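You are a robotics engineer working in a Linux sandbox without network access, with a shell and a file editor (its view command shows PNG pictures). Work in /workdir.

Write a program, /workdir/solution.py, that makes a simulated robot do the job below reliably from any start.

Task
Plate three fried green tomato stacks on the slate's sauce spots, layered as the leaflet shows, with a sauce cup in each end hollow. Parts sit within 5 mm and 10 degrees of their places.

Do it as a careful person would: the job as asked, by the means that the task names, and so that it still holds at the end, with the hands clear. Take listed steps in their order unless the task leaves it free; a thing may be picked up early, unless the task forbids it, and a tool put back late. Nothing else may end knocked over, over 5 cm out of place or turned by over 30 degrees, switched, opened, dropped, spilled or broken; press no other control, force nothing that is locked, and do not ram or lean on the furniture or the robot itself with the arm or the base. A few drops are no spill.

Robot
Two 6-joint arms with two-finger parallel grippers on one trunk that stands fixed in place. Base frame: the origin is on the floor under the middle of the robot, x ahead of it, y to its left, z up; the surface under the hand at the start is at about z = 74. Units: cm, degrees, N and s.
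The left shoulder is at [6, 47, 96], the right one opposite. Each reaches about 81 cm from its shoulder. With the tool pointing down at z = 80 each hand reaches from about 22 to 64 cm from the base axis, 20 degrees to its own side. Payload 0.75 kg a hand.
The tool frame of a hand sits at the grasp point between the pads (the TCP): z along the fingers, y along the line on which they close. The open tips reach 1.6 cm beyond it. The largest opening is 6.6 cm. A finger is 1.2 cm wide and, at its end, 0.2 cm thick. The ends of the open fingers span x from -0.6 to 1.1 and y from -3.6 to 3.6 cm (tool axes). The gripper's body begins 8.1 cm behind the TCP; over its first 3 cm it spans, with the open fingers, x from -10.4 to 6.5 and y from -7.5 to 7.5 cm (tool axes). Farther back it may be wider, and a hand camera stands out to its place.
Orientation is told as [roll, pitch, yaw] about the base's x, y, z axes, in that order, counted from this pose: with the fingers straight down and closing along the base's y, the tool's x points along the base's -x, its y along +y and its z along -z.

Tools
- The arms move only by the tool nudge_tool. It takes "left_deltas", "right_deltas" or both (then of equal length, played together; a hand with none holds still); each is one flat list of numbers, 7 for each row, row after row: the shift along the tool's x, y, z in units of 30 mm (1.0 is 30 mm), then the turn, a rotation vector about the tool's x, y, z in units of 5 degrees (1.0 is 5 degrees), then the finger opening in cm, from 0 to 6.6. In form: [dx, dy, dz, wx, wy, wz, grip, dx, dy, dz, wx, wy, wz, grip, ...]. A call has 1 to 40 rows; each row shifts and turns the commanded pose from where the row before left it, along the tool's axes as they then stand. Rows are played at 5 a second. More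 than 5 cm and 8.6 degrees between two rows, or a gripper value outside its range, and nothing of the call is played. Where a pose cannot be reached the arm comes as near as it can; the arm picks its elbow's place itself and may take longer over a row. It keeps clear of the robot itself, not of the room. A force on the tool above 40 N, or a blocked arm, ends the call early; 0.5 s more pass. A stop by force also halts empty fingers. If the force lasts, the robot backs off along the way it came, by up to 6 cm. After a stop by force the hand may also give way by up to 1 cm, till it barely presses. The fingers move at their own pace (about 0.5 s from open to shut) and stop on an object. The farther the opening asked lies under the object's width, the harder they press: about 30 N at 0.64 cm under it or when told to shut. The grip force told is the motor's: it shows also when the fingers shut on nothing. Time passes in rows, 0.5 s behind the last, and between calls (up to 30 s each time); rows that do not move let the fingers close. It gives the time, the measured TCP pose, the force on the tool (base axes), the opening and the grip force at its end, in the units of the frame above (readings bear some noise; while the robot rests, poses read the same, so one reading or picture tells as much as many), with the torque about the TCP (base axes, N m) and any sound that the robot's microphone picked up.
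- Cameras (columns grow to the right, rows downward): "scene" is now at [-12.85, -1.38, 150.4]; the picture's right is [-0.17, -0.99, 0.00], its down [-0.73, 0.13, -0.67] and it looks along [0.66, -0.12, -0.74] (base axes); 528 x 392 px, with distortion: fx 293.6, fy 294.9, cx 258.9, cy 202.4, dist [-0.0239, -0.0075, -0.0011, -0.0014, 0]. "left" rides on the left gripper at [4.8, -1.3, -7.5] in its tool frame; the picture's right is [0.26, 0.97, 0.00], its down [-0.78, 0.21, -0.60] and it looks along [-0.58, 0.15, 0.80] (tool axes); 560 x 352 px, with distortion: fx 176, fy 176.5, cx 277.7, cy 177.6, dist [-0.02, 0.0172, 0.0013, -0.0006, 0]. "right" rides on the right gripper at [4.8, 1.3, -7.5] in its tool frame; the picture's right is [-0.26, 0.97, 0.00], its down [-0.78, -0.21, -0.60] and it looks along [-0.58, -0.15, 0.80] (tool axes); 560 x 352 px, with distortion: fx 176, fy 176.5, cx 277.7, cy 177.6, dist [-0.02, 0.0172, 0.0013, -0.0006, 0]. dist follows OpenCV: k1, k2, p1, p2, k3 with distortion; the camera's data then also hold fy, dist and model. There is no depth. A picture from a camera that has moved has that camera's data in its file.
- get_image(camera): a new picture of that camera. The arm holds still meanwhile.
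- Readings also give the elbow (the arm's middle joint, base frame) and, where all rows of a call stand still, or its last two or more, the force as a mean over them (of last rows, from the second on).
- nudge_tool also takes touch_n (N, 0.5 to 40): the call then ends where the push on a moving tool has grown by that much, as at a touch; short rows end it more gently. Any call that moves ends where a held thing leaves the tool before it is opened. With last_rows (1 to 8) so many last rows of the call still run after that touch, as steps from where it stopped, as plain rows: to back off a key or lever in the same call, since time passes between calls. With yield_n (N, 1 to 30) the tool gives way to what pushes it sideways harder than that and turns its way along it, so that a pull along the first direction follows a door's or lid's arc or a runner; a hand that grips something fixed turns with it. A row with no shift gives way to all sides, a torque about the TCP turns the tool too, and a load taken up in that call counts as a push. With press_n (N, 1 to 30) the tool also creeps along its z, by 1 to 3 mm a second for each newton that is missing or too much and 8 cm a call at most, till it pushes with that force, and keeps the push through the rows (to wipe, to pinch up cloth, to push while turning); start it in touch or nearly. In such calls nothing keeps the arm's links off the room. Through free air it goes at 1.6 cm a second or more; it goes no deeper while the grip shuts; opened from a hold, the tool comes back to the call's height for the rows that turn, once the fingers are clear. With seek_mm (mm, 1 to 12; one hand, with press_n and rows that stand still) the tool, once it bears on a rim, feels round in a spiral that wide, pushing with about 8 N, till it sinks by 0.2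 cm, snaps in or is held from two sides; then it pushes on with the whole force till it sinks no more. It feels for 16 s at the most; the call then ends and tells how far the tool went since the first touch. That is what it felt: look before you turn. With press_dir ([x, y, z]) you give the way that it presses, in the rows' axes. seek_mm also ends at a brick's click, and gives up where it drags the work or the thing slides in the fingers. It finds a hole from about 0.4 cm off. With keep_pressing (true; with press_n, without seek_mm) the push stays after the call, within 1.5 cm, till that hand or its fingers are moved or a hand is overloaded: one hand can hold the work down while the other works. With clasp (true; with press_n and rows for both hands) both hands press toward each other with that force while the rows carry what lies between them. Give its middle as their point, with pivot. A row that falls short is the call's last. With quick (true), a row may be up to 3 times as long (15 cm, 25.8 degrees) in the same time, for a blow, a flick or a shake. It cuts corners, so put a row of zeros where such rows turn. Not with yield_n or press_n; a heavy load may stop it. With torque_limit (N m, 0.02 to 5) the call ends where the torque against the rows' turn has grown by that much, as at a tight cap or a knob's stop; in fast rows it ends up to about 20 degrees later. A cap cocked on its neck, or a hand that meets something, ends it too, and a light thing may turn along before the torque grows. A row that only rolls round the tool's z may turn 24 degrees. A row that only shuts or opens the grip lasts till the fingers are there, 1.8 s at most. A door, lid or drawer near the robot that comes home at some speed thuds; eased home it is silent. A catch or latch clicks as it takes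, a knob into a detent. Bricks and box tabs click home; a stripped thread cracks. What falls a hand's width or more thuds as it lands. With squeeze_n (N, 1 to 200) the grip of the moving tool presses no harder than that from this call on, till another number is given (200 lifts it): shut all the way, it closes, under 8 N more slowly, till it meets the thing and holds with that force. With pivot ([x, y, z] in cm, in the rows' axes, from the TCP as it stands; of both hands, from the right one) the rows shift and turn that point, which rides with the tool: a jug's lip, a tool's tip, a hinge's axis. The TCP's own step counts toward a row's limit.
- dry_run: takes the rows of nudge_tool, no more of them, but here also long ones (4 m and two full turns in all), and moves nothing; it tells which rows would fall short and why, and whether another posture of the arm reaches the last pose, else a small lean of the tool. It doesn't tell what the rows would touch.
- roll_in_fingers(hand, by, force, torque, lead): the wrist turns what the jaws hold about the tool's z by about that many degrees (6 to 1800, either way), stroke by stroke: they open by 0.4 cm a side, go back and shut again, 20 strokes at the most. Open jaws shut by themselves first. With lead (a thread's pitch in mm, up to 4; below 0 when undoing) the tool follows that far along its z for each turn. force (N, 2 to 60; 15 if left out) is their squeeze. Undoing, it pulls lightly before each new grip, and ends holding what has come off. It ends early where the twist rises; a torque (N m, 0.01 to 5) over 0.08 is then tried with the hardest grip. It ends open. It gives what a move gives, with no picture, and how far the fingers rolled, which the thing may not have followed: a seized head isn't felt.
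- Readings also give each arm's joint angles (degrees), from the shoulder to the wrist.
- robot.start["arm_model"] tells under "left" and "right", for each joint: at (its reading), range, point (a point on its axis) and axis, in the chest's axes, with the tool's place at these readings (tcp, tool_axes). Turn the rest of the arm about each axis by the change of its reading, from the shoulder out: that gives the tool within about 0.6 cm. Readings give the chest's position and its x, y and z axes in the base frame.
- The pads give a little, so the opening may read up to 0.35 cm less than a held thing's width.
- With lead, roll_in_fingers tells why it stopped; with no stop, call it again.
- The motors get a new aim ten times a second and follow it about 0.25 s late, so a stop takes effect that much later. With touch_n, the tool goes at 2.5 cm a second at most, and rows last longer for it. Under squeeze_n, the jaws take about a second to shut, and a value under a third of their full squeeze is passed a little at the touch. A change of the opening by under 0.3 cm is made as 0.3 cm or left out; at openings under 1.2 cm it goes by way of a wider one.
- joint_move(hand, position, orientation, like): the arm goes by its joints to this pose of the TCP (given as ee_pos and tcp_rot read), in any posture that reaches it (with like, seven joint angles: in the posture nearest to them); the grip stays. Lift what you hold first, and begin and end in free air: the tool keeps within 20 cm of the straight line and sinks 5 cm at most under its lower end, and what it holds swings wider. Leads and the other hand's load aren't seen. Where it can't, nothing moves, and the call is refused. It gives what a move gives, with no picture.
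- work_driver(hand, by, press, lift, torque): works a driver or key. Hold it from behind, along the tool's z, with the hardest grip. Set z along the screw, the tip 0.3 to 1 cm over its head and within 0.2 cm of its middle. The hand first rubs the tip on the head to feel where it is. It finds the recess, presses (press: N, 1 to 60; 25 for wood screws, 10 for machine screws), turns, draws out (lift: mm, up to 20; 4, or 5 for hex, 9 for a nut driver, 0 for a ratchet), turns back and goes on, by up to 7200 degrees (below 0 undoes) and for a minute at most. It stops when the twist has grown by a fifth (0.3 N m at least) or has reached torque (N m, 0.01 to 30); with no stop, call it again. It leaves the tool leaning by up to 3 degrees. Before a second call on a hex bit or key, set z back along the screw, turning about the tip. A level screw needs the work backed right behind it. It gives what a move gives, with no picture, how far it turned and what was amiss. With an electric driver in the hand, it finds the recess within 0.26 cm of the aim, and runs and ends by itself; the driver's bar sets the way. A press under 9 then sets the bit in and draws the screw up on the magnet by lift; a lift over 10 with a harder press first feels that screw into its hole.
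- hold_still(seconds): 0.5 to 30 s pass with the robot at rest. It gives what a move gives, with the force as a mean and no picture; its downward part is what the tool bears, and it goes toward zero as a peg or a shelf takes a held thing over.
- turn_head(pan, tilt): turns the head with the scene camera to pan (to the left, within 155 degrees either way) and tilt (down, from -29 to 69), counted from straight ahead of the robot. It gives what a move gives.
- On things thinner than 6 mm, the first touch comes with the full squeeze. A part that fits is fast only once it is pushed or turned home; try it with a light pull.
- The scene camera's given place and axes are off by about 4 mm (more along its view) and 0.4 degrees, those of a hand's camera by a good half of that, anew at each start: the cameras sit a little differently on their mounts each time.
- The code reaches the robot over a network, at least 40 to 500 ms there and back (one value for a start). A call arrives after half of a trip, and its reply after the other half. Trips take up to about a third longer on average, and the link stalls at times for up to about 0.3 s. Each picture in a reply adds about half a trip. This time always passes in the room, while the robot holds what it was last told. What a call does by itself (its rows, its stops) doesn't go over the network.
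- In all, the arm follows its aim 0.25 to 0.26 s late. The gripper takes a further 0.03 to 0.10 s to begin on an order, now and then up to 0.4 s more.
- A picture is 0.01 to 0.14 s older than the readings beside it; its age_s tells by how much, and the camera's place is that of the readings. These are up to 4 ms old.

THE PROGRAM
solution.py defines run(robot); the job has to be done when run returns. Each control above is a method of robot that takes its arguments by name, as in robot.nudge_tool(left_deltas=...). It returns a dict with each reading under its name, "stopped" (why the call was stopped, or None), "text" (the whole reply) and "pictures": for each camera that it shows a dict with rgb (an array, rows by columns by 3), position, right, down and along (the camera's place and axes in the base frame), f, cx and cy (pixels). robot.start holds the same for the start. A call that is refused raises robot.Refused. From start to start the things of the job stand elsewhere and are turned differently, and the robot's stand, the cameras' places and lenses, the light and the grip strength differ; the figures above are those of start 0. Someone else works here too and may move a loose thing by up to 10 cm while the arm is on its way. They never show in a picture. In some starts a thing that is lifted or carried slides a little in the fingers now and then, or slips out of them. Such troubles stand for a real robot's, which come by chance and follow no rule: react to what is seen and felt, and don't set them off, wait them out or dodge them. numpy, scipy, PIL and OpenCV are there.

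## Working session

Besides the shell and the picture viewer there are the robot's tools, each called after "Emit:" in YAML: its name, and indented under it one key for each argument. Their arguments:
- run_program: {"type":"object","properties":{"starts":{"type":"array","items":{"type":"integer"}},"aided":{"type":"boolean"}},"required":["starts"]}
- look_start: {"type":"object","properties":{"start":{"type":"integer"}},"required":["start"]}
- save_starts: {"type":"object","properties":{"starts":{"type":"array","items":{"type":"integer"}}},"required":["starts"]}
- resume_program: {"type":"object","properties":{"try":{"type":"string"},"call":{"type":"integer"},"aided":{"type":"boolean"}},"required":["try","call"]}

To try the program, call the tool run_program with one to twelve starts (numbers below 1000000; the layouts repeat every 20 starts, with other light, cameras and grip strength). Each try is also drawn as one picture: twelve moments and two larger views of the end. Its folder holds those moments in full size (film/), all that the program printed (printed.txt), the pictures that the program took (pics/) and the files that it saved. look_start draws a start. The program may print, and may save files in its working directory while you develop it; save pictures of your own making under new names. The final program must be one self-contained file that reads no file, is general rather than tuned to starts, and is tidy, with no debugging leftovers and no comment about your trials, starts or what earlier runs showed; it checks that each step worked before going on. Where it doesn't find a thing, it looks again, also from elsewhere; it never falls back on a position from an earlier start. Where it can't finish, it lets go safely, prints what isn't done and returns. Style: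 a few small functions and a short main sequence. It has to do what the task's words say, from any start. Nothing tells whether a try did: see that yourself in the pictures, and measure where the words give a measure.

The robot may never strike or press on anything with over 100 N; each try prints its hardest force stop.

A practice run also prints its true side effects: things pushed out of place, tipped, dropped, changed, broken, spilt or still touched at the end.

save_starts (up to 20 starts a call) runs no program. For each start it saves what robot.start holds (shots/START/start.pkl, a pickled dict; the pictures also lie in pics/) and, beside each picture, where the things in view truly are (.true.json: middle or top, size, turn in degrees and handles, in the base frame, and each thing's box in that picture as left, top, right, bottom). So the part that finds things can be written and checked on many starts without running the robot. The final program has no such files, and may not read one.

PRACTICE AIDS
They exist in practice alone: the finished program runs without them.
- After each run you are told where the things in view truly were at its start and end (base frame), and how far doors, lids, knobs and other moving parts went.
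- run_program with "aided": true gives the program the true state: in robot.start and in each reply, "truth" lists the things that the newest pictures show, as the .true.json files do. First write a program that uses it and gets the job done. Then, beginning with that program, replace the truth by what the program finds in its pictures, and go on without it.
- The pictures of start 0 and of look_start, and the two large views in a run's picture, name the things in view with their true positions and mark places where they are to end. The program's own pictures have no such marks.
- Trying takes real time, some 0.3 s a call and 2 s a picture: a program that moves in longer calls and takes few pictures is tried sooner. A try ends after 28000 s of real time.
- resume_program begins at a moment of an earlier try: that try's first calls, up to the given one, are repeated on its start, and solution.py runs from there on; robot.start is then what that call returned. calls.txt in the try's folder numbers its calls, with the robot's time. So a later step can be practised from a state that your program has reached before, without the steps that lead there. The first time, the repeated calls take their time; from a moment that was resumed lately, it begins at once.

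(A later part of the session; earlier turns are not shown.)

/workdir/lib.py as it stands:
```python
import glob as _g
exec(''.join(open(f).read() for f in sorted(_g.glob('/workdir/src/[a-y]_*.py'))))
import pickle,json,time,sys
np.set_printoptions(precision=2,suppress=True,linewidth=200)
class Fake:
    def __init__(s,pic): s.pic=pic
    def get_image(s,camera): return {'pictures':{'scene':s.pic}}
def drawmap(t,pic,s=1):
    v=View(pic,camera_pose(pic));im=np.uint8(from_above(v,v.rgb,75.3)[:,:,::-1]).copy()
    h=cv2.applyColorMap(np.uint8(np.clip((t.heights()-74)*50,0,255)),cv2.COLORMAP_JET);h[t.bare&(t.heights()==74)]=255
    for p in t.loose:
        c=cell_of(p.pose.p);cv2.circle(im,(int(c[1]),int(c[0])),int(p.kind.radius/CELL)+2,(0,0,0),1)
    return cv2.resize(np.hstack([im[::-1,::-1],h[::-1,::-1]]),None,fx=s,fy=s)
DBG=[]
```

```bash
cd /workdir && cat src/f_work.py src/z_dev.py
```

```text
# ---------------------------------------------------------------- sighting with the hand cameras

def sight_slate(arm, table, view, tops, span=1.5, yaws=(0,)):
    """Correct the hand's pose by where its camera sees the slate, with piles of these heights."""
    whole, pivot = slate_shape(tops), table.slate.inverse().apply(arm.pose.p)

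    def shape(eye):
        points, tangents, weights = whole(eye)
        return points, tangents, weights * (norm(points - eye) < 32)

    starts = [(score, [*shift, *yaw * UP]) for yaw in np.radians(yaws) for score, shift in
              search(view, shape, turned(table.slate, pivot, yaw * UP), lattice((span, span, 0), 0.25), 2.0)]
    seen, support = fit(view, shape, table.slate, pivot, (1, 1, 0.6, 2, 2, 4), (10, 8, 6, 4, 3, 2, 2), max(starts)[1])
    if support < 0.75:
        raise Setback("the slate is not where it was")
    arm.correct(table.slate @ seen.inverse() @ arm.pose)
    view.camera = arm.pose @ arm.mount


def colour_match(view, kind, pose, shifts):
    """For each shift of a part, how much of its top shows the right colour."""
    face = 0.6 * kind.radius * circle(8) + UP * kind.height * (0.9 if kind is CHERRY or kind in CUPS else 1)
    pixels = view.within(pose).project(face + shifts[:, None])
    return colour_shares(sample(view.rgb, pixels), view.wood)[kind.colour].mean(1)


def sight_part(view, kind, guess, spread, squash=1.0, ground=None):
    """A part's pose as a hand camera sees it, within three distances and two tilts of a guess."""
    shape, top, step = part_shape(kind, squash), kind.height * UP, 0.15 if spread[0] < 4 else 0.3
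    across = lattice((*spread[:2], 0), step)
    match = colour_match(view, kind, guess, across)
    across = across[match >= 0.5 * match.max()]
    rays = top + across - view.within(guess).camera.p
    shifts = (across + lattice(spread[2:3], step)[:, None] * rays / abs(rays[:, 2:])).reshape(-1, 3)
    if ground is not None:
        shifts = shifts[guess.apply(shifts)[:, 2] > ground[cell_of(guess.apply(shifts))] - 0.6]
    starts, options = [], [(-1, guess, 0)]
    for tilt in np.radians(lattice((*spread[3:], 0), 15)) if len(shifts) and match.max() > 0.2 else ():
        tilted = turned(guess, top, tilt)
        found = search(view, shape, tilted, shifts @ turn(tilt), 10 * step, 4)
        starts += [(score - 0.1 * norm(tilt), [*turn(tilt) @ shift, *tilt]) for score, shift in found]
    for start in [start for _, start in sorted(starts)[::-1][:12]] + [np.zeros(6)] * (ground is None):
        pose, support = fit(view, shape, guess, top, (*spread, 0.01), (4, 3, 2, 2, 2), start)
        change = guess.inverse() @ pose
        if colour_match(view, kind, pose, ORIGIN[None])[0] > 0.2:
            options.append((support - 0.08 * norm(change.p / spread[:3]) - 0.002 * tilt_of(change), pose, support))
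    _, pose, support = max(options, key=itemgetter(0))
    if support < 0.55:
        raise Setback(f"the {kind.name} is not where it was expected")
    return pose


def sight_lying(view, kind, guess, span, depth):
    """The pose of a part that lies free; one that looks nearly level is level."""
    slack = 1.5 + 0.2 * tilt_of(guess)
    return levelled(kind, sight_part(view, kind, guess, (span, span, depth, slack, slack)))


def levelled(kind, pose):
    if tilt_of(pose) > 6:
        return pose
    return Pose(pose.apply(kind.height * UP) - kind.height * UP, swing(pose.R[:, 2], UP) @ pose.R)


def sight_load(arm, view):
    """Check that the part is still held and mask it. Returns how it now sits in the fingers.

    The outline tells little of the distance from the camera, so that stays nearly as it was at the grip.
    """
    kind, gripped = arm.load.kind, arm.pose @ arm.load.pose
    if arm.opening < 1.4 * kind.radius:
        raise Setback(f"the {kind.name} is not in the fingers")
    squash = 1 if kind in CUPS else min((arm.opening + 0.08) / (2 * kind.radius), 1)
    seen = sight_part(view, kind, gripped, (0.9, 0.1, 0.6, 1, 3), squash)
    view.cover(seen.apply(part_corners(kind)))
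    ray = unit(seen.apply(kind.height * UP) - view.camera.p)
    away = mismatch(seen, gripped, kind.height * UP)[:3] @ ray
    return arm.pose.inverse() @ seen.shifted(-np.clip(0.7 * away, -0.25, 0.25) * ray)


def overlook(arms, table, point):
    """Bring the hand that does it best over a point, to look at it from above."""
    site = Site(table, Part(FRIED, upright(point + 8 * UP)))
    holds = [nominal_hold(FRIED, lean) for lean in LEANS[1:]]
    _, pose, arm, hold = min(((*site.best_pose(arm, hold), arm, hold) for arm in arms for hold in holds), key=itemgetter(0))
    if pose is None:
        raise Setback("no hand gets there for a look")
    arm.follow(route(arm, table, pose @ hold.inverse(), 4))
    return arm


def calibrate(arm, table):
    """Find how the hand lies off its readings and how its camera sees colours, over the slate's nearer end."""
    overlook([arm], table, min((table.seat(place) for place in (1, 3)), key=lambda p: norm(p - arm.shoulder)))
    view = arm.look()
    sight_slate(arm, table, view, table.tops(), 3, range(-9, 10, 3))
    wood = table.bare & (from_above(view, view.clear, TABLE) > 0.9) & (norm((GRID - view.camera.p)[..., :2]) < 28)
    arm.wood = SHADE * wood_colour(from_above(view, view.rgb, TABLE)[wood])
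    park(arm, table)


def hunt(arms, table, kind, point):
    """Search with a hand camera round a point for a part that may lie on anything, at any tilt.

    Returns a list with the part, which then stands in the map too, or an empty one.
    """
    ground = table.heights(table.loose)
    near = ground[(norm((GRID - point)[..., :2]) < 6) & (ground < TABLE + 9)]
    low, high = near.min() - 0.5, near.max() + 1.8
    guess = upright(np.r_[point[:2], (low + high) / 2])
    arm = overlook(arms, table, guess.p)
    try:
        pose = levelled(kind, sight_part(arm.look(), kind, guess, (6, 6, (high - low) / 2, 45, 45), ground=ground))
    except Setback:
        table.empty_spots.append(Part(kind, guess))
        return []
    finally:
        park(arm, table)
    table.loose = [part for part in table.loose if part.kind is not kind or norm((part.pose.p - pose.p)[:2]) > 2.5]
    table.loose.append(Part(kind, pose))
    return table.loose[-1:]


# ---------------------------------------------------------------- taking and placing

SHADE = 0.78
LET_GO = 0.1


def park(arm, table):
    """Take the hand to its own side, out of the head camera's view."""
    hold = arm.load.pose if arm.load else nominal_hold(FRIED, 0)
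    rest = upright([30, 56 * arm.side, 97], -40 * arm.side * bool(arm.load)) @ hold.inverse()
    if norm(arm.pose.p - rest.p) > 4 or arm.command is None:
        if arm.command is not None:
            arm.follow(route(arm, table, rest, 3))
        arm.jump(rest)


def withdraw(arm, table):
    """From wherever a step left the hand: straight up, open if it holds nothing, and out of the way."""
    if arm.pose.p[2] < 90:
        (arm.jump if arm.command is None else arm.go)(arm.pose.shifted([max(29 - arm.pose.p[0], 0), 0, 2.5]))
    if arm.load and arm.opening < 0.5:
        arm.load = None
    if not arm.load:
        arm.grip = WIDEST
    park(arm, table)


def pick(arm, table, kind, pose, hold):
    """Close in on a part by sight, grip it gently and lift it."""
    def hand_over(height):
        return pose @ upright(height * UP) @ hold.inverse()

    clear = kind.height - kind.tips
    arm.grip = open_for(kind)
    arm.follow(route(arm, table, hand_over(clear + 4), 3))
    pose = sight_lying(arm.look(), kind, pose, 2.5, 0.6)
    for _ in range(3):
        arm.go(hand_over(clear + 0.8))
        pose = sight_lying(arm.look(), kind, pose, 0.9, 0.3)
        if norm(hand_over(clear + 0.8).p - arm.pose.p) < 0.9:
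            break
    arm.trim(hand_over(clear + 0.5), hold.p, 0.15, 0.3, 0.6)
    arm.go(hand_over(0.1), 0.7)
    arm.trim(hand_over(0), hold.p, 0.2, 0.15, 0.2, 2)
    held = arm.pose.inverse() @ pose
    if norm(held.p - hold.p) > 0.6 * clear:
        raise Setback(f"the fingers do not get round the {kind.name}")
    arm.load = Part(kind, Pose(held.p * [1, 0, 1], hold.R))
    arm.set_grip(0, squeeze_n=kind.squeeze)
    arm.go(arm.pose.shifted((clear + 1.5) * UP))
    sight_load(arm, arm.look())


def let_go(arm):
    kind, arm.load = arm.load.kind, None
    arm.set_grip(open_for(kind))
    arm.go(arm.pose.shifted((kind.height - kind.tips + 1.5) * UP))


def set_down(arm, table, seat):
    """Lay the held part on a free spot of the table."""
    kind, hold = arm.load
    arm.follow(route(arm, table, seat.shifted(2 * UP) @ hold.inverse(), 1.8))
    goal = seat.shifted(LET_GO * UP) @ hold.inverse()
    arm.go(goal, 0.7)
    arm.trim(goal, hold.p, 0.8, 0.3, 0.1, 2)
    let_go(arm)
    table.relays.append(seat.p)
    table.last_seen[kind] = [part.pose.p for part in table.loose if part.kind is kind] + [seat.p]


def put(arm, table, seat):
    """Carry the held part over its seat on the slate, lower it by sight and let go."""
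    arm.follow(route(arm, table, seat.shifted(2.2 * UP) @ arm.load.pose.inverse(), 1.8))
    for slack in np.linspace(0.13, 0.3, 8):
        view = arm.look()
        hold = sight_load(arm, view)
        sight_slate(arm, table, view, table.tops())
        goal, miss = seat.shifted(LET_GO * UP) @ hold.inverse(), arm.pose.apply(hold.p) - seat.p
        if norm(miss[:2]) < slack and miss[2] < LET_GO + slack:
            return let_go(arm)
        if norm(miss[:2]) > 0.6 or miss[2] > 1.3:
            arm.go(goal.shifted(0.6 * UP))
        else:
            arm.trim(goal.shifted(0.35 * UP), hold.p, 0.7 * slack, 0.25, 0.5)
            arm.trim(goal, hold.p, 0.8 * slack, 0.15, 0.12, 3)
    raise Setback(f"the {arm.load.kind.name} does not get to its place")


def check(arm, table, kind, seat, place):
    """The pose of the part just placed."""
    view = arm.look()
    sight_slate(arm, table, view, table.tops() + kind.height * np.eye(len(PLACES))[place])
    return sight_lying(view, kind, seat, 0.9, 0.15)


def carry_out(move, table):
    """Move a part; on the slate, take it up again till it sits well."""
    arm, kind, pose = move.arm, move.part.kind, move.grip
    table.loose = [part for part in table.loose if part is not move.part]
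    for tolerance in (0.27, 0.33, 0.4):
        pick(arm, table, kind, pose, move.hold)
        if move.place is None:
            return set_down(arm, table, move.seat)
        put(arm, table, move.seat)
        pose = check(arm, table, kind, move.seat, move.place)
        if norm((pose.p - move.seat.p)[:2]) < tolerance and tilt_of(pose) < 1:
            return table.piles[move.place].append(kind)
    raise Setback(f"the {kind.name} does not stay in its place")


def set_aside(arm, table):
    """Free a hand that still holds a part after a setback."""
    options = [spot.best_pose(arm, arm.load.pose) for spot in free_spots(table, arm.load.kind, [arm])]
    _, seat = min(options + [(np.inf, None)], key=itemgetter(0))
    if seat is None:
        raise Setback(f"there is no room to lay the {arm.load.kind.name} down")
    kind = arm.load.kind
    set_down(arm, table, seat)
    table.lost = (kind, seat.p)


def next_place(table):
    """The place to fill next: within the leaflet's current step, the one farthest from the supply."""
    todo = [item for item in next(filter(None, table.steps_left())) if not table.lost or item[1] is table.lost[0]]
    side = 1 if todo[0][1] in (FRIED, *CUPS) else -1
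    return min(todo, key=lambda item: side * table.seat(item[0])[1])


def find(arms, table, kind):
    """The parts of a kind to choose from: one that went astray first, then those on the map."""
    lost, table.lost = table.lost, None
    parts = lost and hunt(arms, table, *lost) or [part for part in table.loose if part.kind is kind]
    spots = [table.seat(place) for place in (1, 2, 3)] + list(table.last_seen.get(kind, [])[::400])
    for spot in spots if not parts else ():
        parts = parts or hunt(arms, table, kind, spot)
    if not parts:
        raise Setback(f"no {kind.name} is to be found")
    return parts


def advance(table, arms):
    """Look at the table and take the job one move further."""
    for arm in arms:
        withdraw(arm, table)
    table.look()
    for arm in arms:
        if arm.load:
            return set_aside(arm, table)
        if arm.wood is None:
            calibrate(arm, table)
    place, kind = next_place(table)
    move = plan(table, arms, find(arms, table, kind), place)
    try:
        carry_out(move, table)
    except Setback:
        table.lost = (kind, move.arm.pose.apply(move.hold.p))
        table.failed_grips.append(move.grip)
        raise


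def run(robot):
    table, arms = Table(robot), [Arm(robot, "left"), Arm(robot, "right")]
    robot.turn_head(pan=0, tilt=50)
    setbacks = 0
    while table.missing() and setbacks < 8:
        try:
            advance(table, arms)
        except (Setback, robot.Refused) as setback:
            print("Setback:", setback)
            setbacks += 1
    for arm in arms:
        withdraw(arm, table)
    print("Not done:" if table.missing() else "Done.", *(f"{kind.name} at place {place};" for place, kind in table.missing()[:2]))




# ================= development logging =================
import pickle as _pk, traceback as _tb, time as _time, os as _os
np.set_printoptions(precision=2, suppress=True, linewidth=220)
_L = open('dev.txt', 'w'); _REC = []; _S = dict(n=0, t=0, truth=None, view=None, pic=0)
def _log(*a): print(f"[{_S['n']} {_S['t']:.0f}]", *a, file=_L, flush=True)
class _Robot:
    def __init__(s, r): s._r = r; s.start = r.start; s.Refused = r.Refused
    def __getattr__(s, k):
        f = getattr(s._r, k)
        def g(**kw):
            _S['n'] += 1
            r = f(**kw); _S['t'] = r.get('time_s', _S['t'])
            if r.get('truth'): _S['truth'] = r['truth']
            if k == 'get_image':
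                _S['pic'] += 1
                for p in r['pictures'].values(): p['_n'] = _S['n']
                _REC.append(dict(what='pic', n=_S['n'], k=_S['pic']))
            if r.get('stopped') or 'short' in r['text'] or 'sound' in r['text'] or 'thud' in r['text']: _log('TEXT', k, r.get('stopped'), {k: v for k, v in r.items() if 'sound' in k or 'reach' in k or 'heard' in k})
            return r
        return g
def _meta(v): return dict(pic={k: x for k, x in v.picture.items() if k != 'rgb'}, cam=tuple(v.camera), clear=np.packbits(v.clear > .5), shape=v.clear.shape, wood=v.wood)
_fit = fit
def fit(view, shape, guess, pivot, spread, reaches, start=(0, 0, 0, 0, 0, 0)):
    pose, sup = _fit(view, shape, guess, pivot, spread, reaches, start)
    _S['sup'] = sup
    X, T, w = shape(pose.inverse().apply(view.camera.p)); X = pose.apply(X)
    d = dict(what='draw', n=view.picture.get('_n'), uv=view.project(X[w > 0]).astype(np.float32), sup=sup)
    if _S.get('fits') is None: _REC.append(d)
    else: _S['fits'].append((pose, sup, d))
    return pose, sup
def _tilt(R): return np.degrees(R[:2, 2])
def _true(kind, p):
    T = [t for t in _S['truth'] or [] if kind.name.split()[0] in t['name']]
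    if not T: return ''
    t = min(T, key=lambda t: norm(t['centre'][:2] - p[:2])); return f"true {t['centre'][:2]} z{t['foot_top_z'][0]} tilt{t['tilt']}"
_sp = sight_part
def sight_part(view, kind, guess, spread, *a, **k):
    rec = dict(what='part', view=_meta(view), kind=kind.name, pose=tuple(guess), spread=spread, a=a, k={x: np.float32(y) for x, y in k.items()}, truth=_S['truth']); _REC.append(rec); _S['fits'] = []
    try: r = _sp(view, kind, guess, spread, *a, **k)
    except Setback: _log('   part FAIL', kind.name, guess.p, 'sup', np.array([f[1] for f in _S['fits']]), _true(kind, guess.p)); _REC.extend(f[2] for f in _S['fits'][-1:]); raise
    finally: fits, _S['fits'] = _S['fits'], None
    rec['out'] = tuple(r); _, _S['sup'], d = [f for f in fits if f[0] is r][0]; _REC.append(d)
    _log('   part', kind.name[:6], r.p, 'd_mm', np.round((r.p - guess.p) * 10, 1), 'tilt', np.round(_tilt(r.R), 1), 'sup', round(_S['sup'], 2), _true(kind, r.p))
    return r
_ss = sight_slate
def sight_slate(arm, table, view, *a, **k):
    rec = dict(what='slate', view=_meta(view), slate=tuple(table.slate), tops=table.tops(), hand=tuple(arm.pose), a=a, k=k, q=arm.angles); _REC.append(rec)
    o = arm.pose
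    try: r = _ss(arm, table, view, *a, **k)
    finally: rec['out'] = tuple(arm.pose); _log('   slate d_mm', np.round(mismatch(arm.pose, o, ORIGIN) * [10, 10, 10, 57, 57, 57], 1), 'errors', np.round(arm.errors, 1), 'sup', round(_S['sup'], 2))
    return r
_sl = sight_load
def sight_load(arm, view):
    r = _S['hold'] = _sl(arm, view); d = arm.load.pose.inverse() @ r; _log('   load', 'SLID' * int(norm(d.p) > .35 or tilt_of(d) > 6), np.round(d.p * 10, 1), 'axis', np.round(np.degrees(d.R[:2, 2]), 1), 'w', arm.opening); return r
_trim = Arm.trim
def _t(self, goal, point, *a):
    n = _S['n']; e0 = (self.pose.apply(point) - goal.apply(point)) * 10; _trim(self, goal, point, *a)
    if _S['n'] > n: _log('   trim', np.round(e0, 1), '->', np.round((self.pose.apply(point) - goal.apply(point)) * 10, 1), 'calls', _S['n'] - n)
Arm.trim = _t
_drive = Arm.drive
def _d(self, targets):
    q0, c0, f0 = self.angles, self.command.copy(), self.friction.copy(); _drive(self, targets)
    _REC.append(dict(what='drive', arm=self.name, n=_S['n'], q0=q0, c0=c0, f0=f0, targets=np.array(targets), q=self.angles, c=self.command.copy(), load=bool(self.load)))
Arm.drive = _d
_sg = Arm.set_grip
def _g(self, opening, **k):
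    p = self.pose.p; _sg(self, opening, **k); _log('   grip', round(opening, 1), '->', self.opening, 'moved', np.round((self.pose.p - p) * 10, 1))
Arm.set_grip = _g
_lg = let_go
def let_go(arm):
    _S['before'] = arm.pose @ _S['hold']; _S['w'] = arm.opening; _S['R'] = arm.pose.R; return _lg(arm)
_co = carry_out
def _ang(R): return round(np.degrees(np.arctan2(R[1, 0], R[0, 0])))
def carry_out(move, table):
    _log('MOVE', move.part.kind.name, move.arm.name, move.part.pose.p, '->', move.place, move.seat.p, 'lean', round(np.degrees(np.arcsin(norm(move.hold.R[:2, 2])))), 'yaws', _ang(move.grip.R), _ang(move.seat.R), 'cost', round(move.cost, 1))
    return _co(move, table)
_ck = check
def check(arm, table, kind, pose, place):
    r = _ck(arm, table, kind, pose, place); e = table.slate.inverse().apply(r.p)[:2] - PLACES[place, :2]; tr = ''
    T = [t for t in _S['truth'] or [] if kind.name.split()[0] in t['name']]; sl = [t for t in _S['truth'] or [] if 'slate' in t['name']]
    if T and sl:
        t = min(T, key=lambda t: norm(np.r_[t['centre'][:2], t['foot_top_z'][0]] - r.p)); tr = ((np.array(t['centre']) - sl[0]['centre']) @ about(2, sl[0]['yaw']) - PLACES[place])[:2] * 10
    seat = table.seat(place); y = _S['R'][:, 1] * [1, 1, 0]; B = np.array([np.cross(y, UP), y, UP]) * 10; f = lambda v: np.round(B @ v, 1)
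    _log('CHECK', kind.name[:6], place, arm.name[0], 'lean', round(np.degrees(np.arcsin(norm(_S['R'][:2, 2])))), 'w', _S['w'], 'held', f(_S['before'].p - seat), 'end', f(r.p - seat), 'err', round(norm(e) * 10, 1), 'true', round(norm(tr), 1) if len(tr) else ''); return r
_hunt = hunt
def hunt(arms, table, kind, point):
    r = _hunt(arms, table, kind, point); _log('HUNT', kind.name, point, '->', *[(p.pose.p, round(tilt_of(p.pose))) for p in r]); return r
_look = Table.look
def _lk(self):
    _look(self); _log('LOOK', len(self.loose), 'of', len(self.missing()), 'slate', self.slate.p)
    _REC.append(dict(what='look', n=_S['n'], loose=[(p.kind.name, p.pose.p) for p in self.loose], slate=tuple(self.slate), piles=[[k.name for k in p] for p in self.piles], truth=_S['truth']))
Table.look = _lk
_si = Setback.__init__
def _sinit(self, *a): _si(self, *a); _log('SETBACK', *a)
Setback.__init__ = _sinit
_run = run
def run(robot):
    try: _run(_Robot(robot))
    except Exception: _log(_tb.format_exc()); print(_tb.format_exc()[-600:])
    finally: _pk.dump(_REC, open('rec.pkl', 'wb'))
```

Emit:
run_program:
  starts: [0,2]
  aided: true

```text
start 0: the program ran to its end; ended at 869 s after 525 calls; force stops 0; side effects: none; picture: runs/014_start0/film.png
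truly, at the start (base frame, cm): slate platter middle [36.6, -5.1, 74.8], turned 81.0 degrees; fried green tomato middle [49.7, 34.0, 75.1], turned -92.0 degrees; mozzarella round middle [49.0, -33.3, 74.9], turned -43.0 degrees; red tomato slice middle [40.0, -39.5, 74.9], turned 4.0 degrees; fried green tomato middle [49.4, 25.0, 75.1], turned 49.0 degrees; pickle chip middle [49.1, -58.5, 74.5], turned 12.0 degrees; fried green tomato middle [43.1, 34.2, 75.1], turned 143.0 degrees; ham round middle [40.0, -33.3, 74.9], turned -168.0 degrees; pimento cheese round middle [49.0, -39.5, 74.9], turned -121.0 degrees; fried green tomato middle [42.8, 25.3, 75.1], turned -76.0 degrees; yellow cherry tomato half middle [39.7, -56.3, 74.9], turned -63.0 degrees; fried green tomato middle [36.5, 34.5, 75.1], turned 18.0 degrees; mozzarella round middle [31.0, -45.7, 74.9], turned 67.0 degrees; red tomato slice middle [31.0, -33.3, 74.9], turned 114.0 degrees; fried green tomato middle [36.2, 25.5, 75.1], turned 159.0 degrees; pickle chip middle [31.0, -39.5, 74.9], turned -152.0 degrees
truly, at the end (base frame, cm): slate platter middle [36.6, -5.1, 74.8], turned 81.0 degrees; fried green tomato middle [38.1, 4.1, 79.9], turned -127.0 degrees; mozzarella round middle [35.1, -14.7, 77.5], turned -13.0 degrees; red tomato slice middle [38.0, 4.1, 78.6], turned -25.0 degrees; fried green tomato middle [36.5, -5.1, 76.3], turned 15.0 degrees; pickle chip middle [38.0, 4.2, 81.1], turned 123.0 degrees; fried green tomato middle [35.1, -14.5, 76.3], turned -151.0 degrees; ham round middle [36.6, -5.1, 77.5], turned 156.0 degrees; pimento cheese round middle [36.7, -5.1, 78.6], turned -56.0 degrees; fried green tomato middle [36.5, -5.1, 79.9], turned -61.0 degrees; yellow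 cherry tomato half middle [36.7, -5.2, 81.4], turned 23.0 degrees; fried green tomato middle [38.1, 4.3, 76.3], turned -1.0 degrees; mozzarella round middle [38.2, 4.1, 77.5], turned -159.0 degrees; red tomato slice middle [35.1, -14.5, 78.6], turned 97.0 degrees; fried green tomato middle [35.1, -14.5, 79.9], turned -135.0 degrees; pickle chip middle [35.0, -14.7, 81.1], turned -101.0 degrees
Setback: the right arm was stopped: stopped in row 6 (right hand): the held thing left the tool; the commanded pose is now the measured one
Setback: the cherry tomato half is not where it was expected
Setback: the cherry tomato half is not where it was expected
Done.

start 2: the program ran to its end; ended at 867 s after 513 calls; force stops 0; side effects: none; picture: runs/014_start2/film.png
truly, at the start (base frame, cm): slate platter middle [37.8, 15.0, 74.8], turned 81.0 degrees; fried green tomato middle [50.0, 54.0, 75.1], turned -90.0 degrees; mozzarella round middle [49.0, -13.3, 74.9], turned -43.0 degrees; red tomato slice middle [40.0, -19.5, 74.9], turned 4.0 degrees; fried green tomato middle [50.0, 45.0, 75.1], turned 51.0 degrees; pickle chip middle [51.9, -32.2, 74.5], turned 129.0 degrees; fried green tomato middle [43.4, 54.0, 75.1], turned 145.0 degrees; ham round middle [40.0, -13.3, 74.9], turned -168.0 degrees; pimento cheese round middle [49.0, -19.5, 74.9], turned -121.0 degrees; fried green tomato middle [43.4, 45.0, 75.1], turned -74.0 degrees; yellow cherry tomato half middle [42.1, -34.4, 74.9], turned -153.0 degrees; fried green tomato middle [36.8, 54.0, 75.1], turned 20.0 degrees; mozzarella round middle [31.0, -25.7, 74.9], turned 67.0 degrees; red tomato slice middle [31.0, -13.3, 74.9], turned 114.0 degrees; fried green tomato middle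 [36.8, 45.0, 75.1], turned 161.0 degrees; pickle chip middle [31.0, -19.5, 74.9], turned -152.0 degrees
truly, at the end (base frame, cm): slate platter middle [37.8, 15.0, 74.8], turned 81.0 degrees; fried green tomato middle [37.9, 14.9, 79.9], turned -124.0 degrees; mozzarella round middle [39.3, 24.2, 77.5], turned 13.0 degrees; red tomato slice middle [39.3, 24.3, 78.6], turned 129.0 degrees; fried green tomato middle [39.5, 24.3, 79.9], turned 41.0 degrees; pickle chip middle [39.4, 24.4, 81.1], turned 60.0 degrees; fried green tomato middle [36.2, 5.8, 76.3], turned 50.0 degrees; ham round middle [37.8, 14.9, 77.5], turned -158.0 degrees; pimento cheese round middle [37.8, 14.9, 78.6], turned -112.0 degrees; fried green tomato middle [39.4, 24.4, 76.3], turned -175.0 degrees; yellow cherry tomato half middle [37.7, 15.2, 81.4], turned 135.0 degrees; fried green tomato middle [37.9, 14.8, 76.3], turned -75.0 degrees; red tomato slice middle [36.3, 5.6, 78.6], turned 117.0 degrees; fried green tomato middle [36.4, 5.6, 79.9], turned 151.0 degrees; pickle chip middle [36.2, 5.5, 81.1], turned -78.0 degrees; pink sauce cup middle [34.8, -2.5, 76.8], turned 128.0 degrees
Done.
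```

```bash
cd /workdir && ls runs | tail -5 && grep -E "CHECK|SETBACK|HUNT|SLID|TEXT|FAIL" runs/014_start0/dev.txt | cut -c1-220; echo; grep -E "CHECK|SETBACK|HUNT|SLID|TEXT|FAIL" runs/014_start2/dev.txt | cut -c1-220
```

```text
012_start2
012_start9
013_start0
014_start0
014_start2
[48 89] CHECK fried  1 r lean 8 w 5.35 held [-0.1  0.1  1.4] end [ 0.2  0.1 -0.4] err 0.2 true 0.2
[72 126] CHECK fried  2 l lean 14 w 5.26 held [-0.8 -0.1 -0.6] end [-1.5 -0.3 -0.2] err 1.5 true 1.0
[99 168] CHECK fried  3 l lean 1 w 5.35 held [-0.2  0.6  0.9] end [-0.6  0.9 -0.2] err 1.1 true 0.2
[122 206] CHECK mozzar 3 r lean 15 w 4.68 held [-0.3 -1.  -0. ] end [-0.4 -1.1 -0.6] err 1.1 true 2.2
[144 242] CHECK ham 2 r lean 2 w 4.9 held [ 0.2 -0.   1.2] end [ 0.2 -0.1 -0.3] err 0.2 true 0.0
[166 275] CHECK mozzar 1 r lean 13 w 4.73 held [-0.8 -0.5  0.8] end [-1.6 -0.2 -0.7] err 1.6 true 2.2
[187 309] CHECK red to 3 r lean 18 w 4.59 held [-0.2 -0.1  0.4] end [-1.  -0.  -0.6] err 1.0 true 1.8
[211 347] CHECK piment 2 r lean 2 w 4.76 held [ 0.8 -0.1  1.3] end [ 0.3 -0.1  0.8] err 0.3 true 1.0
[233 379] CHECK red to 1 r lean 2 w 4.7 held [0.6 0.3 1.5] end [-0.3  0.2  0.2] err 0.4 true 0.9
[271 444] CHECK fried  1 r lean 10 w 5.21 held [0.5 0.1 1.2] end [-0.7  0.2  0. ] err 0.7 true 0.2
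[295 482] CHECK fried  2 l lean 15 w 5.18 held [-1.3 -0.4 -0.7] end [-1.2 -0.6 -0.4] err 1.3 true 1.0
[318 518] CHECK fried  3 l lean 3 w 5.35 held [ 0.2 -0.2  0.2] end [ 1.2 -0.2  0.1] err 1.2 true 1.8
[340 555] CHECK pickle 3 r lean 18 w 2.6 held [ 1.   0.5 -0.2] end [-1.2  0.6 -0.1] err 1.3 true 1.2
[352 577] TEXT nudge_tool stopped in row 6 (right hand): the held thing left the tool; the commanded pose is now the measured one {}
[352 577] SETBACK the right arm was stopped: stopped in row 6 (right hand): the held thing left the tool; the commanded pose is now the measured one
[360 588] HUNT cherry tomato half [ 41.45 -57.32  77.19] -> (array([ 41.19, -57.39,  73.76]), 8)
[369 602] SETBACK the cherry tomato half is not where it was expected
[369 602]    part FAIL cherry tomato half [ 41.09 -57.42  77.15] sup [0.94 0.94 0.94 0.94 0.94] true [39.7, -56.6] z77.2 tilt0
[385 634] HUNT cherry tomato half [ 52.  -59.2  74. ] -> (array([ 52.18, -59.32,  73.68]), 8)
[396 655] SETBACK the cherry tomato half is not where it was expected
[396 655]    part FAIL cherry tomato half [38.1  -5.79 82.69] sup [0.95 0.95 0.5  0.67 0.95] true [36.8, -5.3] z82.6 tilt7
[414 693] HUNT cherry tomato half [ 52.  -59.2  74. ] -> (array([ 52.14, -59.3 ,  73.68]), 9)
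[436 726] CHECK cherry 2 r lean 25 w 2.63 held [ 0.5 -0.4  1.3] end [ 1.2 -1.   0.5] err 1.6 true 1.4
[452 753]    load SLID [-1.6 -0.2 -3.4] axis [0.1 0.1] w 2.63
[459 760] CHECK pickle 1 r lean 0 w 2.63 held [-0.5 -0.9  2.8] end [-1.7 -0.5  0.3] err 1.8 true 2.5
[499 828] CHECK pink s 0 r lean 7 w 5.32 held [ 0.8 -0.9  1.3] end [ 0.4 -0.5 -1.4] err 0.6 true 
[522 862] CHECK white  4 l lean 1 w 5.35 held [-0.8 -0.2  0.3] end [-1.  -0.5 -0.8] err 1.1 true 

[31 58] CHECK fried  1 l lean 2 w 5.22 held [-1.3  0.4 -0. ] end [-1.2  0.4 -0.4] err 1.3 true 2.2
[54 95] CHECK fried  2 l lean 1 w 5.34 held [ 1.3 -0.1  0.9] end [ 1.9 -0.2 -0.2] err 1.9 true 2.2
[75 128] CHECK fried  3 l lean 1 w 5.26 held [ 0.5 -0.3 -0.1] end [ 0.1  0.  -0.5] err 0.1 true 1.2
[116 200] CHECK mozzar 3 l lean 17 w 4.73 held [ 0.  -1.2  1.8] end [-0.9 -1.5 -0.8] err 1.8 true 1.8
[155 267] CHECK ham 2 l lean 20 w 4.98 held [ 0.  -0.7  1.8] end [-0.3 -0.8 -0.2] err 0.9 true 1.0
[179 304] CHECK mozzar 1 r lean 15 w 4.71 held [0.5 0.4 1.6] end [-0.4  0.5 -0. ] err 0.7 true 1.2
[216 372] CHECK red to 3 l lean 22 w 4.69 held [ 0.1 -0.2  1. ] end [-1.  -0.3 -0.6] err 1.0 true 0.8
[255 438] CHECK piment 2 l lean 21 w 4.81 held [-0.1 -0.2  0.7] end [ 0.5 -0.1  0.1] err 0.6 true 1.0
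[280 478] CHECK red to 1 r lean 16 w 4.98 held [ 0.7 -0.3 -0.7] end [-0.2 -0.2 -0.4] err 0.3 true 0.2
[305 518] CHECK fried  1 l lean 2 w 5.28 held [0.6 0.8 1.8] end [ 0.5  0.5 -0.1] err 0.7 true 0.9
[329 557] CHECK fried  2 l lean 2 w 5.38 held [1.1 0.6 0.5] end [1.1 0.5 0. ] err 1.2 true 1.4
[352 592] CHECK fried  3 l lean 9 w 5.34 held [0.9 0.4 1.4] end [ 0.5  0.2 -0.1] err 0.5 true 2.3
[392 663] CHECK pickle 3 l lean 25 w 2.83 held [-0.   0.4  1.3] end [-1.4  0.1  0.9] err 1.4 true 1.2
[433 735] CHECK cherry 2 l lean 23 w 2.75 held [-0.9 -0.9  1.2] end [-1.4 -0.8  0.7] err 1.6 true 2.2
[460 778] CHECK pickle 1 r lean 17 w 2.72 held [ 0.4 -0.2 -0.1] end [-1.5 -0.   0.2] err 1.5 true 1.6
[485 821] CHECK pink s 0 l lean 8 w 5.36 held [ 0.8 -0.1  2.5] end [-0.5 -0.2 -1.2] err 0.6 true 2.3
[510 860] CHECK white  4 l lean 1 w 5.3 held [-0.1  0.8  1.1] end [-0.4  0.8 -1.1] err 0.9 true 
```

View /workdir/runs/014_start0/film.png

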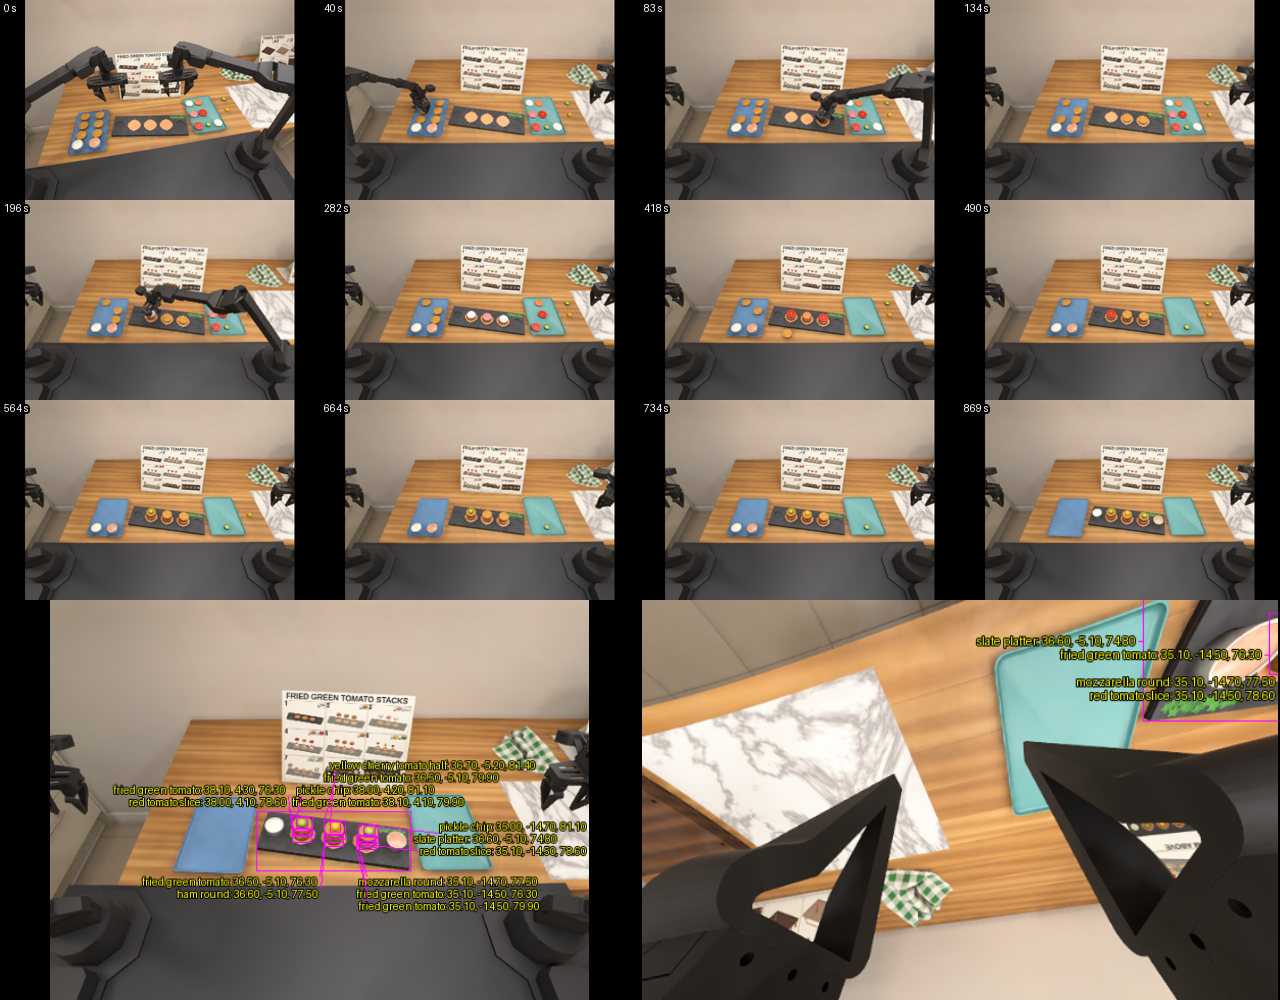

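```bash
cd /workdir && awk -F'[][ ]' '$2>=341 && $2<=460' runs/014_start0/dev.txt | cut -c1-230; cat ov.py; cat rec.py; cat r1.py
```

```text
[344 564] LOOK 4 of 4 slate [37.78 -5.75 74.  ]
[344 564] MOVE cherry tomato half right [ 41.27 -57.68  74.  ] -> 2 [37.78 -5.75 80.46] lean 0 yaws -15 50 cost 0.0
[346 567]    part cherry [ 41.13 -57.19  73.83] d_mm [-1.4  4.9 -1.7] tilt [ 0. -0.] sup 1.0 true [39.7, -56.3] z74.0 tilt0
[348 569]    part cherry [ 41.09 -57.16  73.92] d_mm [-0.4  0.3  0.9] tilt [ 0.  -0.1] sup 1.0 true [39.7, -56.3] z74.0 tilt0
[349 571]    trim [ 1.6 -0.4  3.2] -> [ 0.6 -0.3  0.8] calls 1
[351 575]    grip 0 -> 2.74 moved [-0.1 -0.4  0. ]
[352 577] TEXT nudge_tool stopped in row 6 (right hand): the held thing left the tool; the commanded pose is now the measured one {}
[352 577] SETBACK the right arm was stopped: stopped in row 6 (right hand): the held thing left the tool; the commanded pose is now the measured one
[356 581] LOOK 4 of 4 slate [37.78 -5.75 74.  ]
[358 585]    part cherry [ 41.19 -57.39  73.76] d_mm [-2.6 -0.7 -8.9] tilt [ 4.6 -6.8] sup 1.0 true [39.8, -56.5] z74.0 tilt0
[360 588] HUNT cherry tomato half [ 41.45 -57.32  77.19] -> (array([ 41.19, -57.39,  73.76]), 8)
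[360 588] MOVE cherry tomato half right [ 41.19 -57.39  73.76] -> 2 [37.78 -5.75 80.46] lean 8 yaws -55 50 cost 0.2
[362 592]    part cherry [ 41.08 -57.35  73.88] d_mm [-1.   0.5  1.2] tilt [ 4.6 -6.9] sup 1.0 true [39.8, -56.5] z74.0 tilt0
[364 594]    part cherry [ 41.08 -57.29  73.97] d_mm [-0.   0.5  0.8] tilt [ 4.5 -7. ] sup 1.0 true [39.8, -56.5] z74.0 tilt0
[365 596]    trim [ 2.4 -1.6  2.7] -> [ 0.1 -0.2  0.9] calls 1
[367 600]    grip 0 -> 2.69 moved [ 0.3 -0.1  0.1]
[369 602] SETBACK the cherry tomato half is not where it was expected
[369 602]    part FAIL cherry tomato half [ 41.09 -57.42  77.15] sup [0.94 0.94 0.94 0.94 0.94] true [39.7, -56.6] z77.2 tilt0
[373 609] LOOK 3 of 4 slate [37.78 -5.75 74.  ]
[376 618]    grip 4.3 -> 4.31 moved [ 0.  -0.2  0.1]
[381 626] LOOK 4 of 4 slate [37.78 -5.75 74.  ]
[383 629]    part cherry [ 52.18 -59.32  73.68] d_mm [ 1.8 -1.2 -9.7] tilt [ 6.5 -3.9] sup 1.0 true [50.8, -58.4] z74.0 tilt0
[385 634] HUNT cherry tomato half [ 52.  -59.2  74. ] -> (array([ 52.18, -59.32,  73.68]), 8)
[385 634] MOVE cherry tomato half right [ 52.18 -59.32  73.68] -> 2 [37.78 -5.75 80.46] lean 8 yaws 20 50 cost 21.7
[387 637]    part cherry [ 52.09 -59.25  73.79] d_mm [-0.9  0.6  1.1] tilt [ 6.6 -3.7] sup 1.0 true [50.8, -58.4] z74.0 tilt0
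[389 639]    part cherry [ 52.06 -59.22  73.85] d_mm [-0.3  0.3  0.5] tilt [ 6.9 -3.2] sup 1.0 true [50.8, -58.4] z74.0 tilt0
[391 643]    trim [ 1.3 -1.   2.2] -> [ 0.3 -0.4  0.1] calls 1
[392 645]    grip 0 -> 2.72 moved [ 0.4 -0.2  0.3]
[394 647]    part cherry [ 52.2  -59.39  76.82] d_mm [ 0.6  0.3 -1.8] tilt [ 6.8 -2.9] sup 0.95 true [50.8, -58.6] z77.1 tilt1
[394 647]    load  [-0.   0.1 -0.7] axis [0.1 0.1] w 2.72
[396 655] SETBACK the cherry tomato half is not where it was expected
[396 655]    part FAIL cherry tomato half [38.1  -5.79 82.69] sup [0.95 0.95 0.5  0.67 0.95] true [36.8, -5.3] z82.6 tilt7
[400 665] LOOK 3 of 4 slate [37.78 -5.75 74.  ]
[404 675]    trim [ 1.9 -2.6  2.6] -> [ 1.2 -0.9  1. ] calls 2
[405 677]    grip 4.3 -> 4.28 moved [-0.5  0.1 -0.2]
[410 685] LOOK 4 of 4 slate [37.78 -5.75 74.  ]
[412 689]    part cherry [ 52.14 -59.3   73.68] d_mm [ 1.4 -1.  -9.7] tilt [ 6.3 -5.9] sup 1.0 true [50.7, -58.4] z74.0 tilt0
[414 693] HUNT cherry tomato half [ 52.  -59.2  74. ] -> (array([ 52.14, -59.3 ,  73.68]), 9)
[414 693] MOVE cherry tomato half right [ 52.14 -59.3   73.68] -> 2 [37.78 -5.75 80.46] lean 25 yaws -45 25 cost 22.2
[416 696]    part cherry [ 52.06 -59.23  73.83] d_mm [-0.8  0.6  1.5] tilt [ 6.  -5.8] sup 1.0 true [50.7, -58.4] z74.0 tilt0
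[418 698]    part cherry [ 52.08 -59.24  73.84] d_mm [ 0.2 -0.1  0.1] tilt [ 5.8 -6. ] sup 1.0 true [50.7, -58.4] z74.0 tilt0
[420 703]    grip 0 -> 2.66 moved [-0.1  0.4  0.2]
[422 705]    part cherry [ 52.12 -59.18  76.84] d_mm [ 0.7 -0.6 -0.6] tilt [ 4.9 -5.6] sup 0.95 true [50.8, -58.4] z77.0 tilt0
[422 705]    load  [ 0.5  0.1 -0.1] axis [-1.  0.] w 2.66
[424 713]    part cherry [37.73 -5.8  82.34] d_mm [ 1.   0.4 -0.7] tilt [-0.6 -0.1] sup 0.94 true [36.4, -5.3] z82.2 tilt8
[424 713]    load  [ 0.5  0.  -0.3] axis [-1.  0.] w 2.66
[424 713]    slate d_mm [ 0.  -0.5 -0.4 -0.1 -0.  -0.2] errors [ 0.4  0.3 -0.3 -1.2  1.3  1.   1.6 -0.7 -0. ] sup 0.99
[426 714]    part cherry [37.89 -5.66 80.93] d_mm [ 1.4  0.6 -1.1] tilt [0.5 0.4] sup 0.93 true [36.5, -5.1] z80.9 tilt7
[426 714]    load  [ 0.6  0.1 -0.4] axis [-0.5  0. ] w 2.66
[426 714]    slate d_mm [ 0.  -0.1  0.1  0.   0.   0. ] errors [ 0.4  0.3 -0.2 -1.2  1.3  0.9  1.6 -0.8 -0. ] sup 1.0
[429 719]    trim [0.1 0.5 4.5] -> [-0.7  0.3  1.9] calls 3
[430 719]    part cherry [37.85 -5.69 80.65] d_mm [ 1.5  0.6 -1.1] tilt [1.1 0.5] sup 0.93 true [36.5, -5.2] z80.7 tilt8
[430 719]    load  [ 0.4  0.1 -0.2] axis [0.8 0.1] w 2.66
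[430 719]    slate d_mm [-0.   0.   0.2 -0.  -0.  -0. ] errors [ 0.4  0.3 -0.3 -1.2  1.3  1.   1.5 -0.8 -0. ] sup 1.0
[432 723]    trim [-0.5  0.3  2. ] -> [ 0.  -0.1  1. ] calls 2
[433 723]    part cherry [37.97 -5.7  80.49] d_mm [ 1.9  0.8 -1.7] tilt [-0.2 -0.2] sup 0.91 true [36.6, -5.2] z80.6 tilt5
[433 723]    load  [ 0.6  0.2 -0.7] axis [-0.1  0. ] w 2.63
[433 723]    slate d_mm [ 0.2 -0.2 -0.  -0.   0.   0. ] errors [ 0.3  0.3 -0.3 -1.2  1.3  0.9  1.6 -0.8 -0. ] sup 0.99
[434 724]    grip 4.3 -> 4.34 moved [-0.1 -0.2  0.3]
[436 726]    slate d_mm [-0.3  0.4 -0.1  0.   0.   0. ] errors [ 0.4  0.3 -0.3 -1.1  1.3  0.9  1.6 -0.7 -0. ] sup 1.0
[436 726]    part cherry [37.94 -5.78 80.51] d_mm [ 1.6 -0.4  0.5] tilt [-0.3 -0.2] sup 0.9 true [36.7, -5.2] z80.6 tilt0
[436 726] CHECK cherry 2 r lean 25 w 2.63 held [ 0.5 -0.4  1.3] end [ 1.2 -1.   0.5] err 1.6 true 1.4
[440 734] LOOK 3 of 3 slate [37.78 -5.75 74.  ]
[440 734] MOVE pickle right [ 32.2  -40.4   74.37] -> 1 [ 36.31 -15.13  80.48] lean 0 yaws 5 45 cost 0.5
[442 737]    part pickle [ 32.24 -40.23  74.47] d_mm [0.4 1.7 1. ] tilt [0.3 0. ] sup 0.9 true [31.0, -39.5] z74.4 tilt0
[444 739]    part pickle [ 32.26 -40.17  74.34] d_mm [ 0.2  0.6 -1.3] tilt [0.3 0.2] sup 0.96 true [31.0, -39.5] z74.4 tilt0
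[446 745]    grip 0 -> 2.6 moved [-0.3  0.3  0.1]
[448 746]    part pickle [ 32.15 -40.09  76.3 ] d_mm [-2.  -0.1 -3.7] tilt [-0.4 -0. ] sup 0.66 true [30.8, -39.4] z76.7 tilt0
[448 746]    load  [-2.8  0.3 -2.1] axis [-0.1  0.1] w 2.63
[450 751]    part pickle [ 36.38 -15.33  82.41] d_mm [-0.2 -1.  -5.2] tilt [0.  0.5] sup 0.7 true [35.0, -14.8] z82.7 tilt2
[450 751]    load  [-1.9 -0.2 -2.9] axis [0.5 0.1] w 2.63
[450 751]    slate d_mm [-0.1 -0.  -0.1 -0.  -0.1  0. ] errors [ 0.4  0.3 -0.2 -1.2  1.2  0.9  1.5 -0.7 -0. ] sup 0.99
[452 753]    part pickle [ 36.42 -15.09  80.9 ] d_mm [ 0.  -0.7 -5.7] tilt [-0.3 -0.3] sup 0.84 true [35.1, -14.6] z81.2 tilt2
[452 753]    load SLID [-1.6 -0.2 -3.4] axis [0.1 0.1] w 2.63
[452 753]    slate d_mm [ 0.3  0.1  0.2 -0.   0.  -0. ] errors [ 0.4  0.3 -0.2 -1.2  1.3  0.9  1.6 -0.7 -0. ] sup 1.0
[453 755]    trim [ 0.5 -0.1  5.6] -> [0.5 0.6 0.2] calls 1
[454 755]    part pickle [ 36.31 -15.1   80.95] d_mm [-1.4 -1.  -0.1] tilt [-0.8 -0.9] sup 0.84 true [35.1, -14.5] z80.7 tilt2
[454 755]    load  [-1.5  0.2 -0.6] axis [-0.9  0. ] w 2.63
[454 755]    slate d_mm [ 0.2  0.2 -0.1  0.   0.   0. ] errors [ 0.4  0.3 -0.2 -1.2  1.3  0.9  1.6 -0.7 -0. ] sup 0.98
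[455 756]    trim [0.5 0.6 3.2] -> [ 0.2 -0.6  1.1] calls 1
[456 756]    part pickle [ 36.28 -15.25  80.89] d_mm [-1.8 -1.2  1.5] tilt [-0.3 -0.2] sup 0.77 true [35.1, -14.7] z80.6 tilt0
[456 756]    load  [-1.4  0.2  0. ] axis [-0.6 -0. ] w 2.63
[456 756]    slate d_mm [-0.1 -0.1  0.2  0.  -0.   0. ] errors [ 0.4  0.3 -0.2 -1.2  1.3  0.9  1.6 -0.7 -0. ] sup 1.0
[457 758]    grip 4.5 -> 4.51 moved [-0.3  0.6  0.8]
[459 760]    slate d_mm [-0.6 -0.2 -0.1 -0.  -0.  -0. ] errors [ 0.4  0.2 -0.2 -1.2  1.3  1.   1.5 -0.7 -0. ] sup 1.0
[459 760]    part pickle [ 36.22 -15.29  80.51] d_mm [-0.8 -1.6  0.3] tilt [0.1 0.2] sup 0.92 true [35.0, -14.7] z80.6 tilt0
[459 760] CHECK pickle 1 r lean 0 w 2.63 held [-0.5 -0.9  2.8] end [-1.7 -0.5  0.3] err 1.8 true 2.5
# overlay sheet: python3 ov.py run "[call numbers]" cols scale [crop]
import pickle,sys,cv2,glob,numpy as np
run=glob.glob(f'runs/{sys.argv[1]}*')[0];ns=eval(sys.argv[2]);cols=int(sys.argv[3]);s=float(sys.argv[4]);crop=eval(sys.argv[5]) if len(sys.argv)>5 else (0,352,0,560)
R=pickle.load(open(run+'/rec.pkl','rb')) if glob.glob(run+'/rec.pkl') else [];ims=[]
for n in ns:
    k=[r['k'] for r in R if r['what']=='pic' and r['n']==n]
    if not k:continue
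    f=[x for x in sorted(glob.glob(f'{run}/pics/*.png'),key=lambda x:int(x.split('/')[-1].split('_')[0])) if '/000_' not in x][k[0]-1:]
    im=cv2.resize(cv2.imread(f[0]),None,fx=s,fy=s,interpolation=cv2.INTER_CUBIC)
    for k,r in enumerate([r for r in R if r['what']=='draw' and r['n']==n]):
        for u in r['uv']:
            if abs(u).max()<2000:cv2.circle(im,tuple(np.int32(((u+.5)*s-.5)*16)),12,[(0,255,0),(255,255,0),(255,0,255)][k%3],-1,cv2.LINE_AA,4)
    im=im[int(crop[0]*s):int(crop[1]*s),int(crop[2]*s):int(crop[3]*s)].copy();cv2.putText(im,str(n),(5,20),0,.7,(0,255,255),2);ims.append(im)
while len(ims)%cols:ims.append(ims[0]*0)
cv2.imwrite('v/z.png',np.vstack([np.hstack(ims[k:k+cols]) for k in range(0,len(ims),cols)]))
from lib import *
import glob
KINDS={k.name:k for k in (FRIED,MOZZARELLA,HAM,TOMATO,PIMENTO,PICKLE,CHERRY,PINK_CUP,WHITE_CUP)}
class Run:
    def __init__(s,d):
        s.d=d;s.R=pickle.load(open(d+'/rec.pkl','rb'))
        F=[x for x in sorted(glob.glob(f'{d}/pics/*.png'),key=lambda x:int(x.split('/')[-1].split('_')[0])) if '/000_' not in x]
        s.files={r['n']:F[r['k']-1] for r in s.R if r['what']=='pic' and r['k']<=len(F)}
        for a,b in []:
            if a['what']=='part' and 'out' in b: a['out']=b['out']
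        s.log=open(d+'/dev.txt').read().split('\n')
    def view(s,m):
        pic=dict(m['pic']);pic['rgb']=cv2.imread(s.files[pic['_n']])[:,:,::-1]
        v=View(pic,Pose(*m['cam']));v.clear=np.float32(np.unpackbits(m['clear'])[:np.prod(m['shape'])].reshape(m['shape']));v.wood=m.get('wood');return v
    def arm(s,n): return s.files[n].split('_')[-1][:-4]
def runs(p): return [Run(d) for d in sorted(glob.glob(f'/workdir/runs/{p}*')) if glob.glob(d+'/rec.pkl')]
from rec import *
from collections import defaultdict
D=defaultdict(list);t0=time.time()
for run in runs(sys.argv[1]):
    wood={}
    for r in run.R:
        if r['what']=='slate':
            a=run.arm(r['view']['pic']['_n'])
            if a not in wood:
                v=run.view(r['view']);top=from_above(v,v.rgb,TABLE);ok=(from_above(v,v.clear,TABLE)>.9)&(norm((GRID-v.camera.p)[...,:2])<25)&(GRID[...,0]>27)
                wood[a]=wood_colour(top[ok])*SHADE
        if r['what']=='part':
            v=run.view(r['view']);k=KINDS[r['kind']];n=r['view']['pic']['_n'];v.wood=wood[run.arm(n)]
            try:p=sight_part(v,k,Pose(*r['pose']),(0.9,0.1,0.6,1,3) if r['a'] else r['spread'],*([1] if k in CUPS else r['a']))
            except Setback:print(run.d[-2:],n,k.name,'FAIL','out' in r);continue
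            D[k.name].append(colour_match(v,k,p,ORIGIN[None])[0])
            if 'out' not in r or norm(p.p-r['out'][0])>.25:print(run.d[-2:],n,k.name,bool(r['a']),p.p-r['pose'][0],r['out'][0]-r['pose'][0] if 'out' in r else None)
print({k:(round(float(min(d)),2),round(float(np.mean(d)),2)) for k,d in D.items()},(time.time()-t0)/sum(map(len,D.values())))
```

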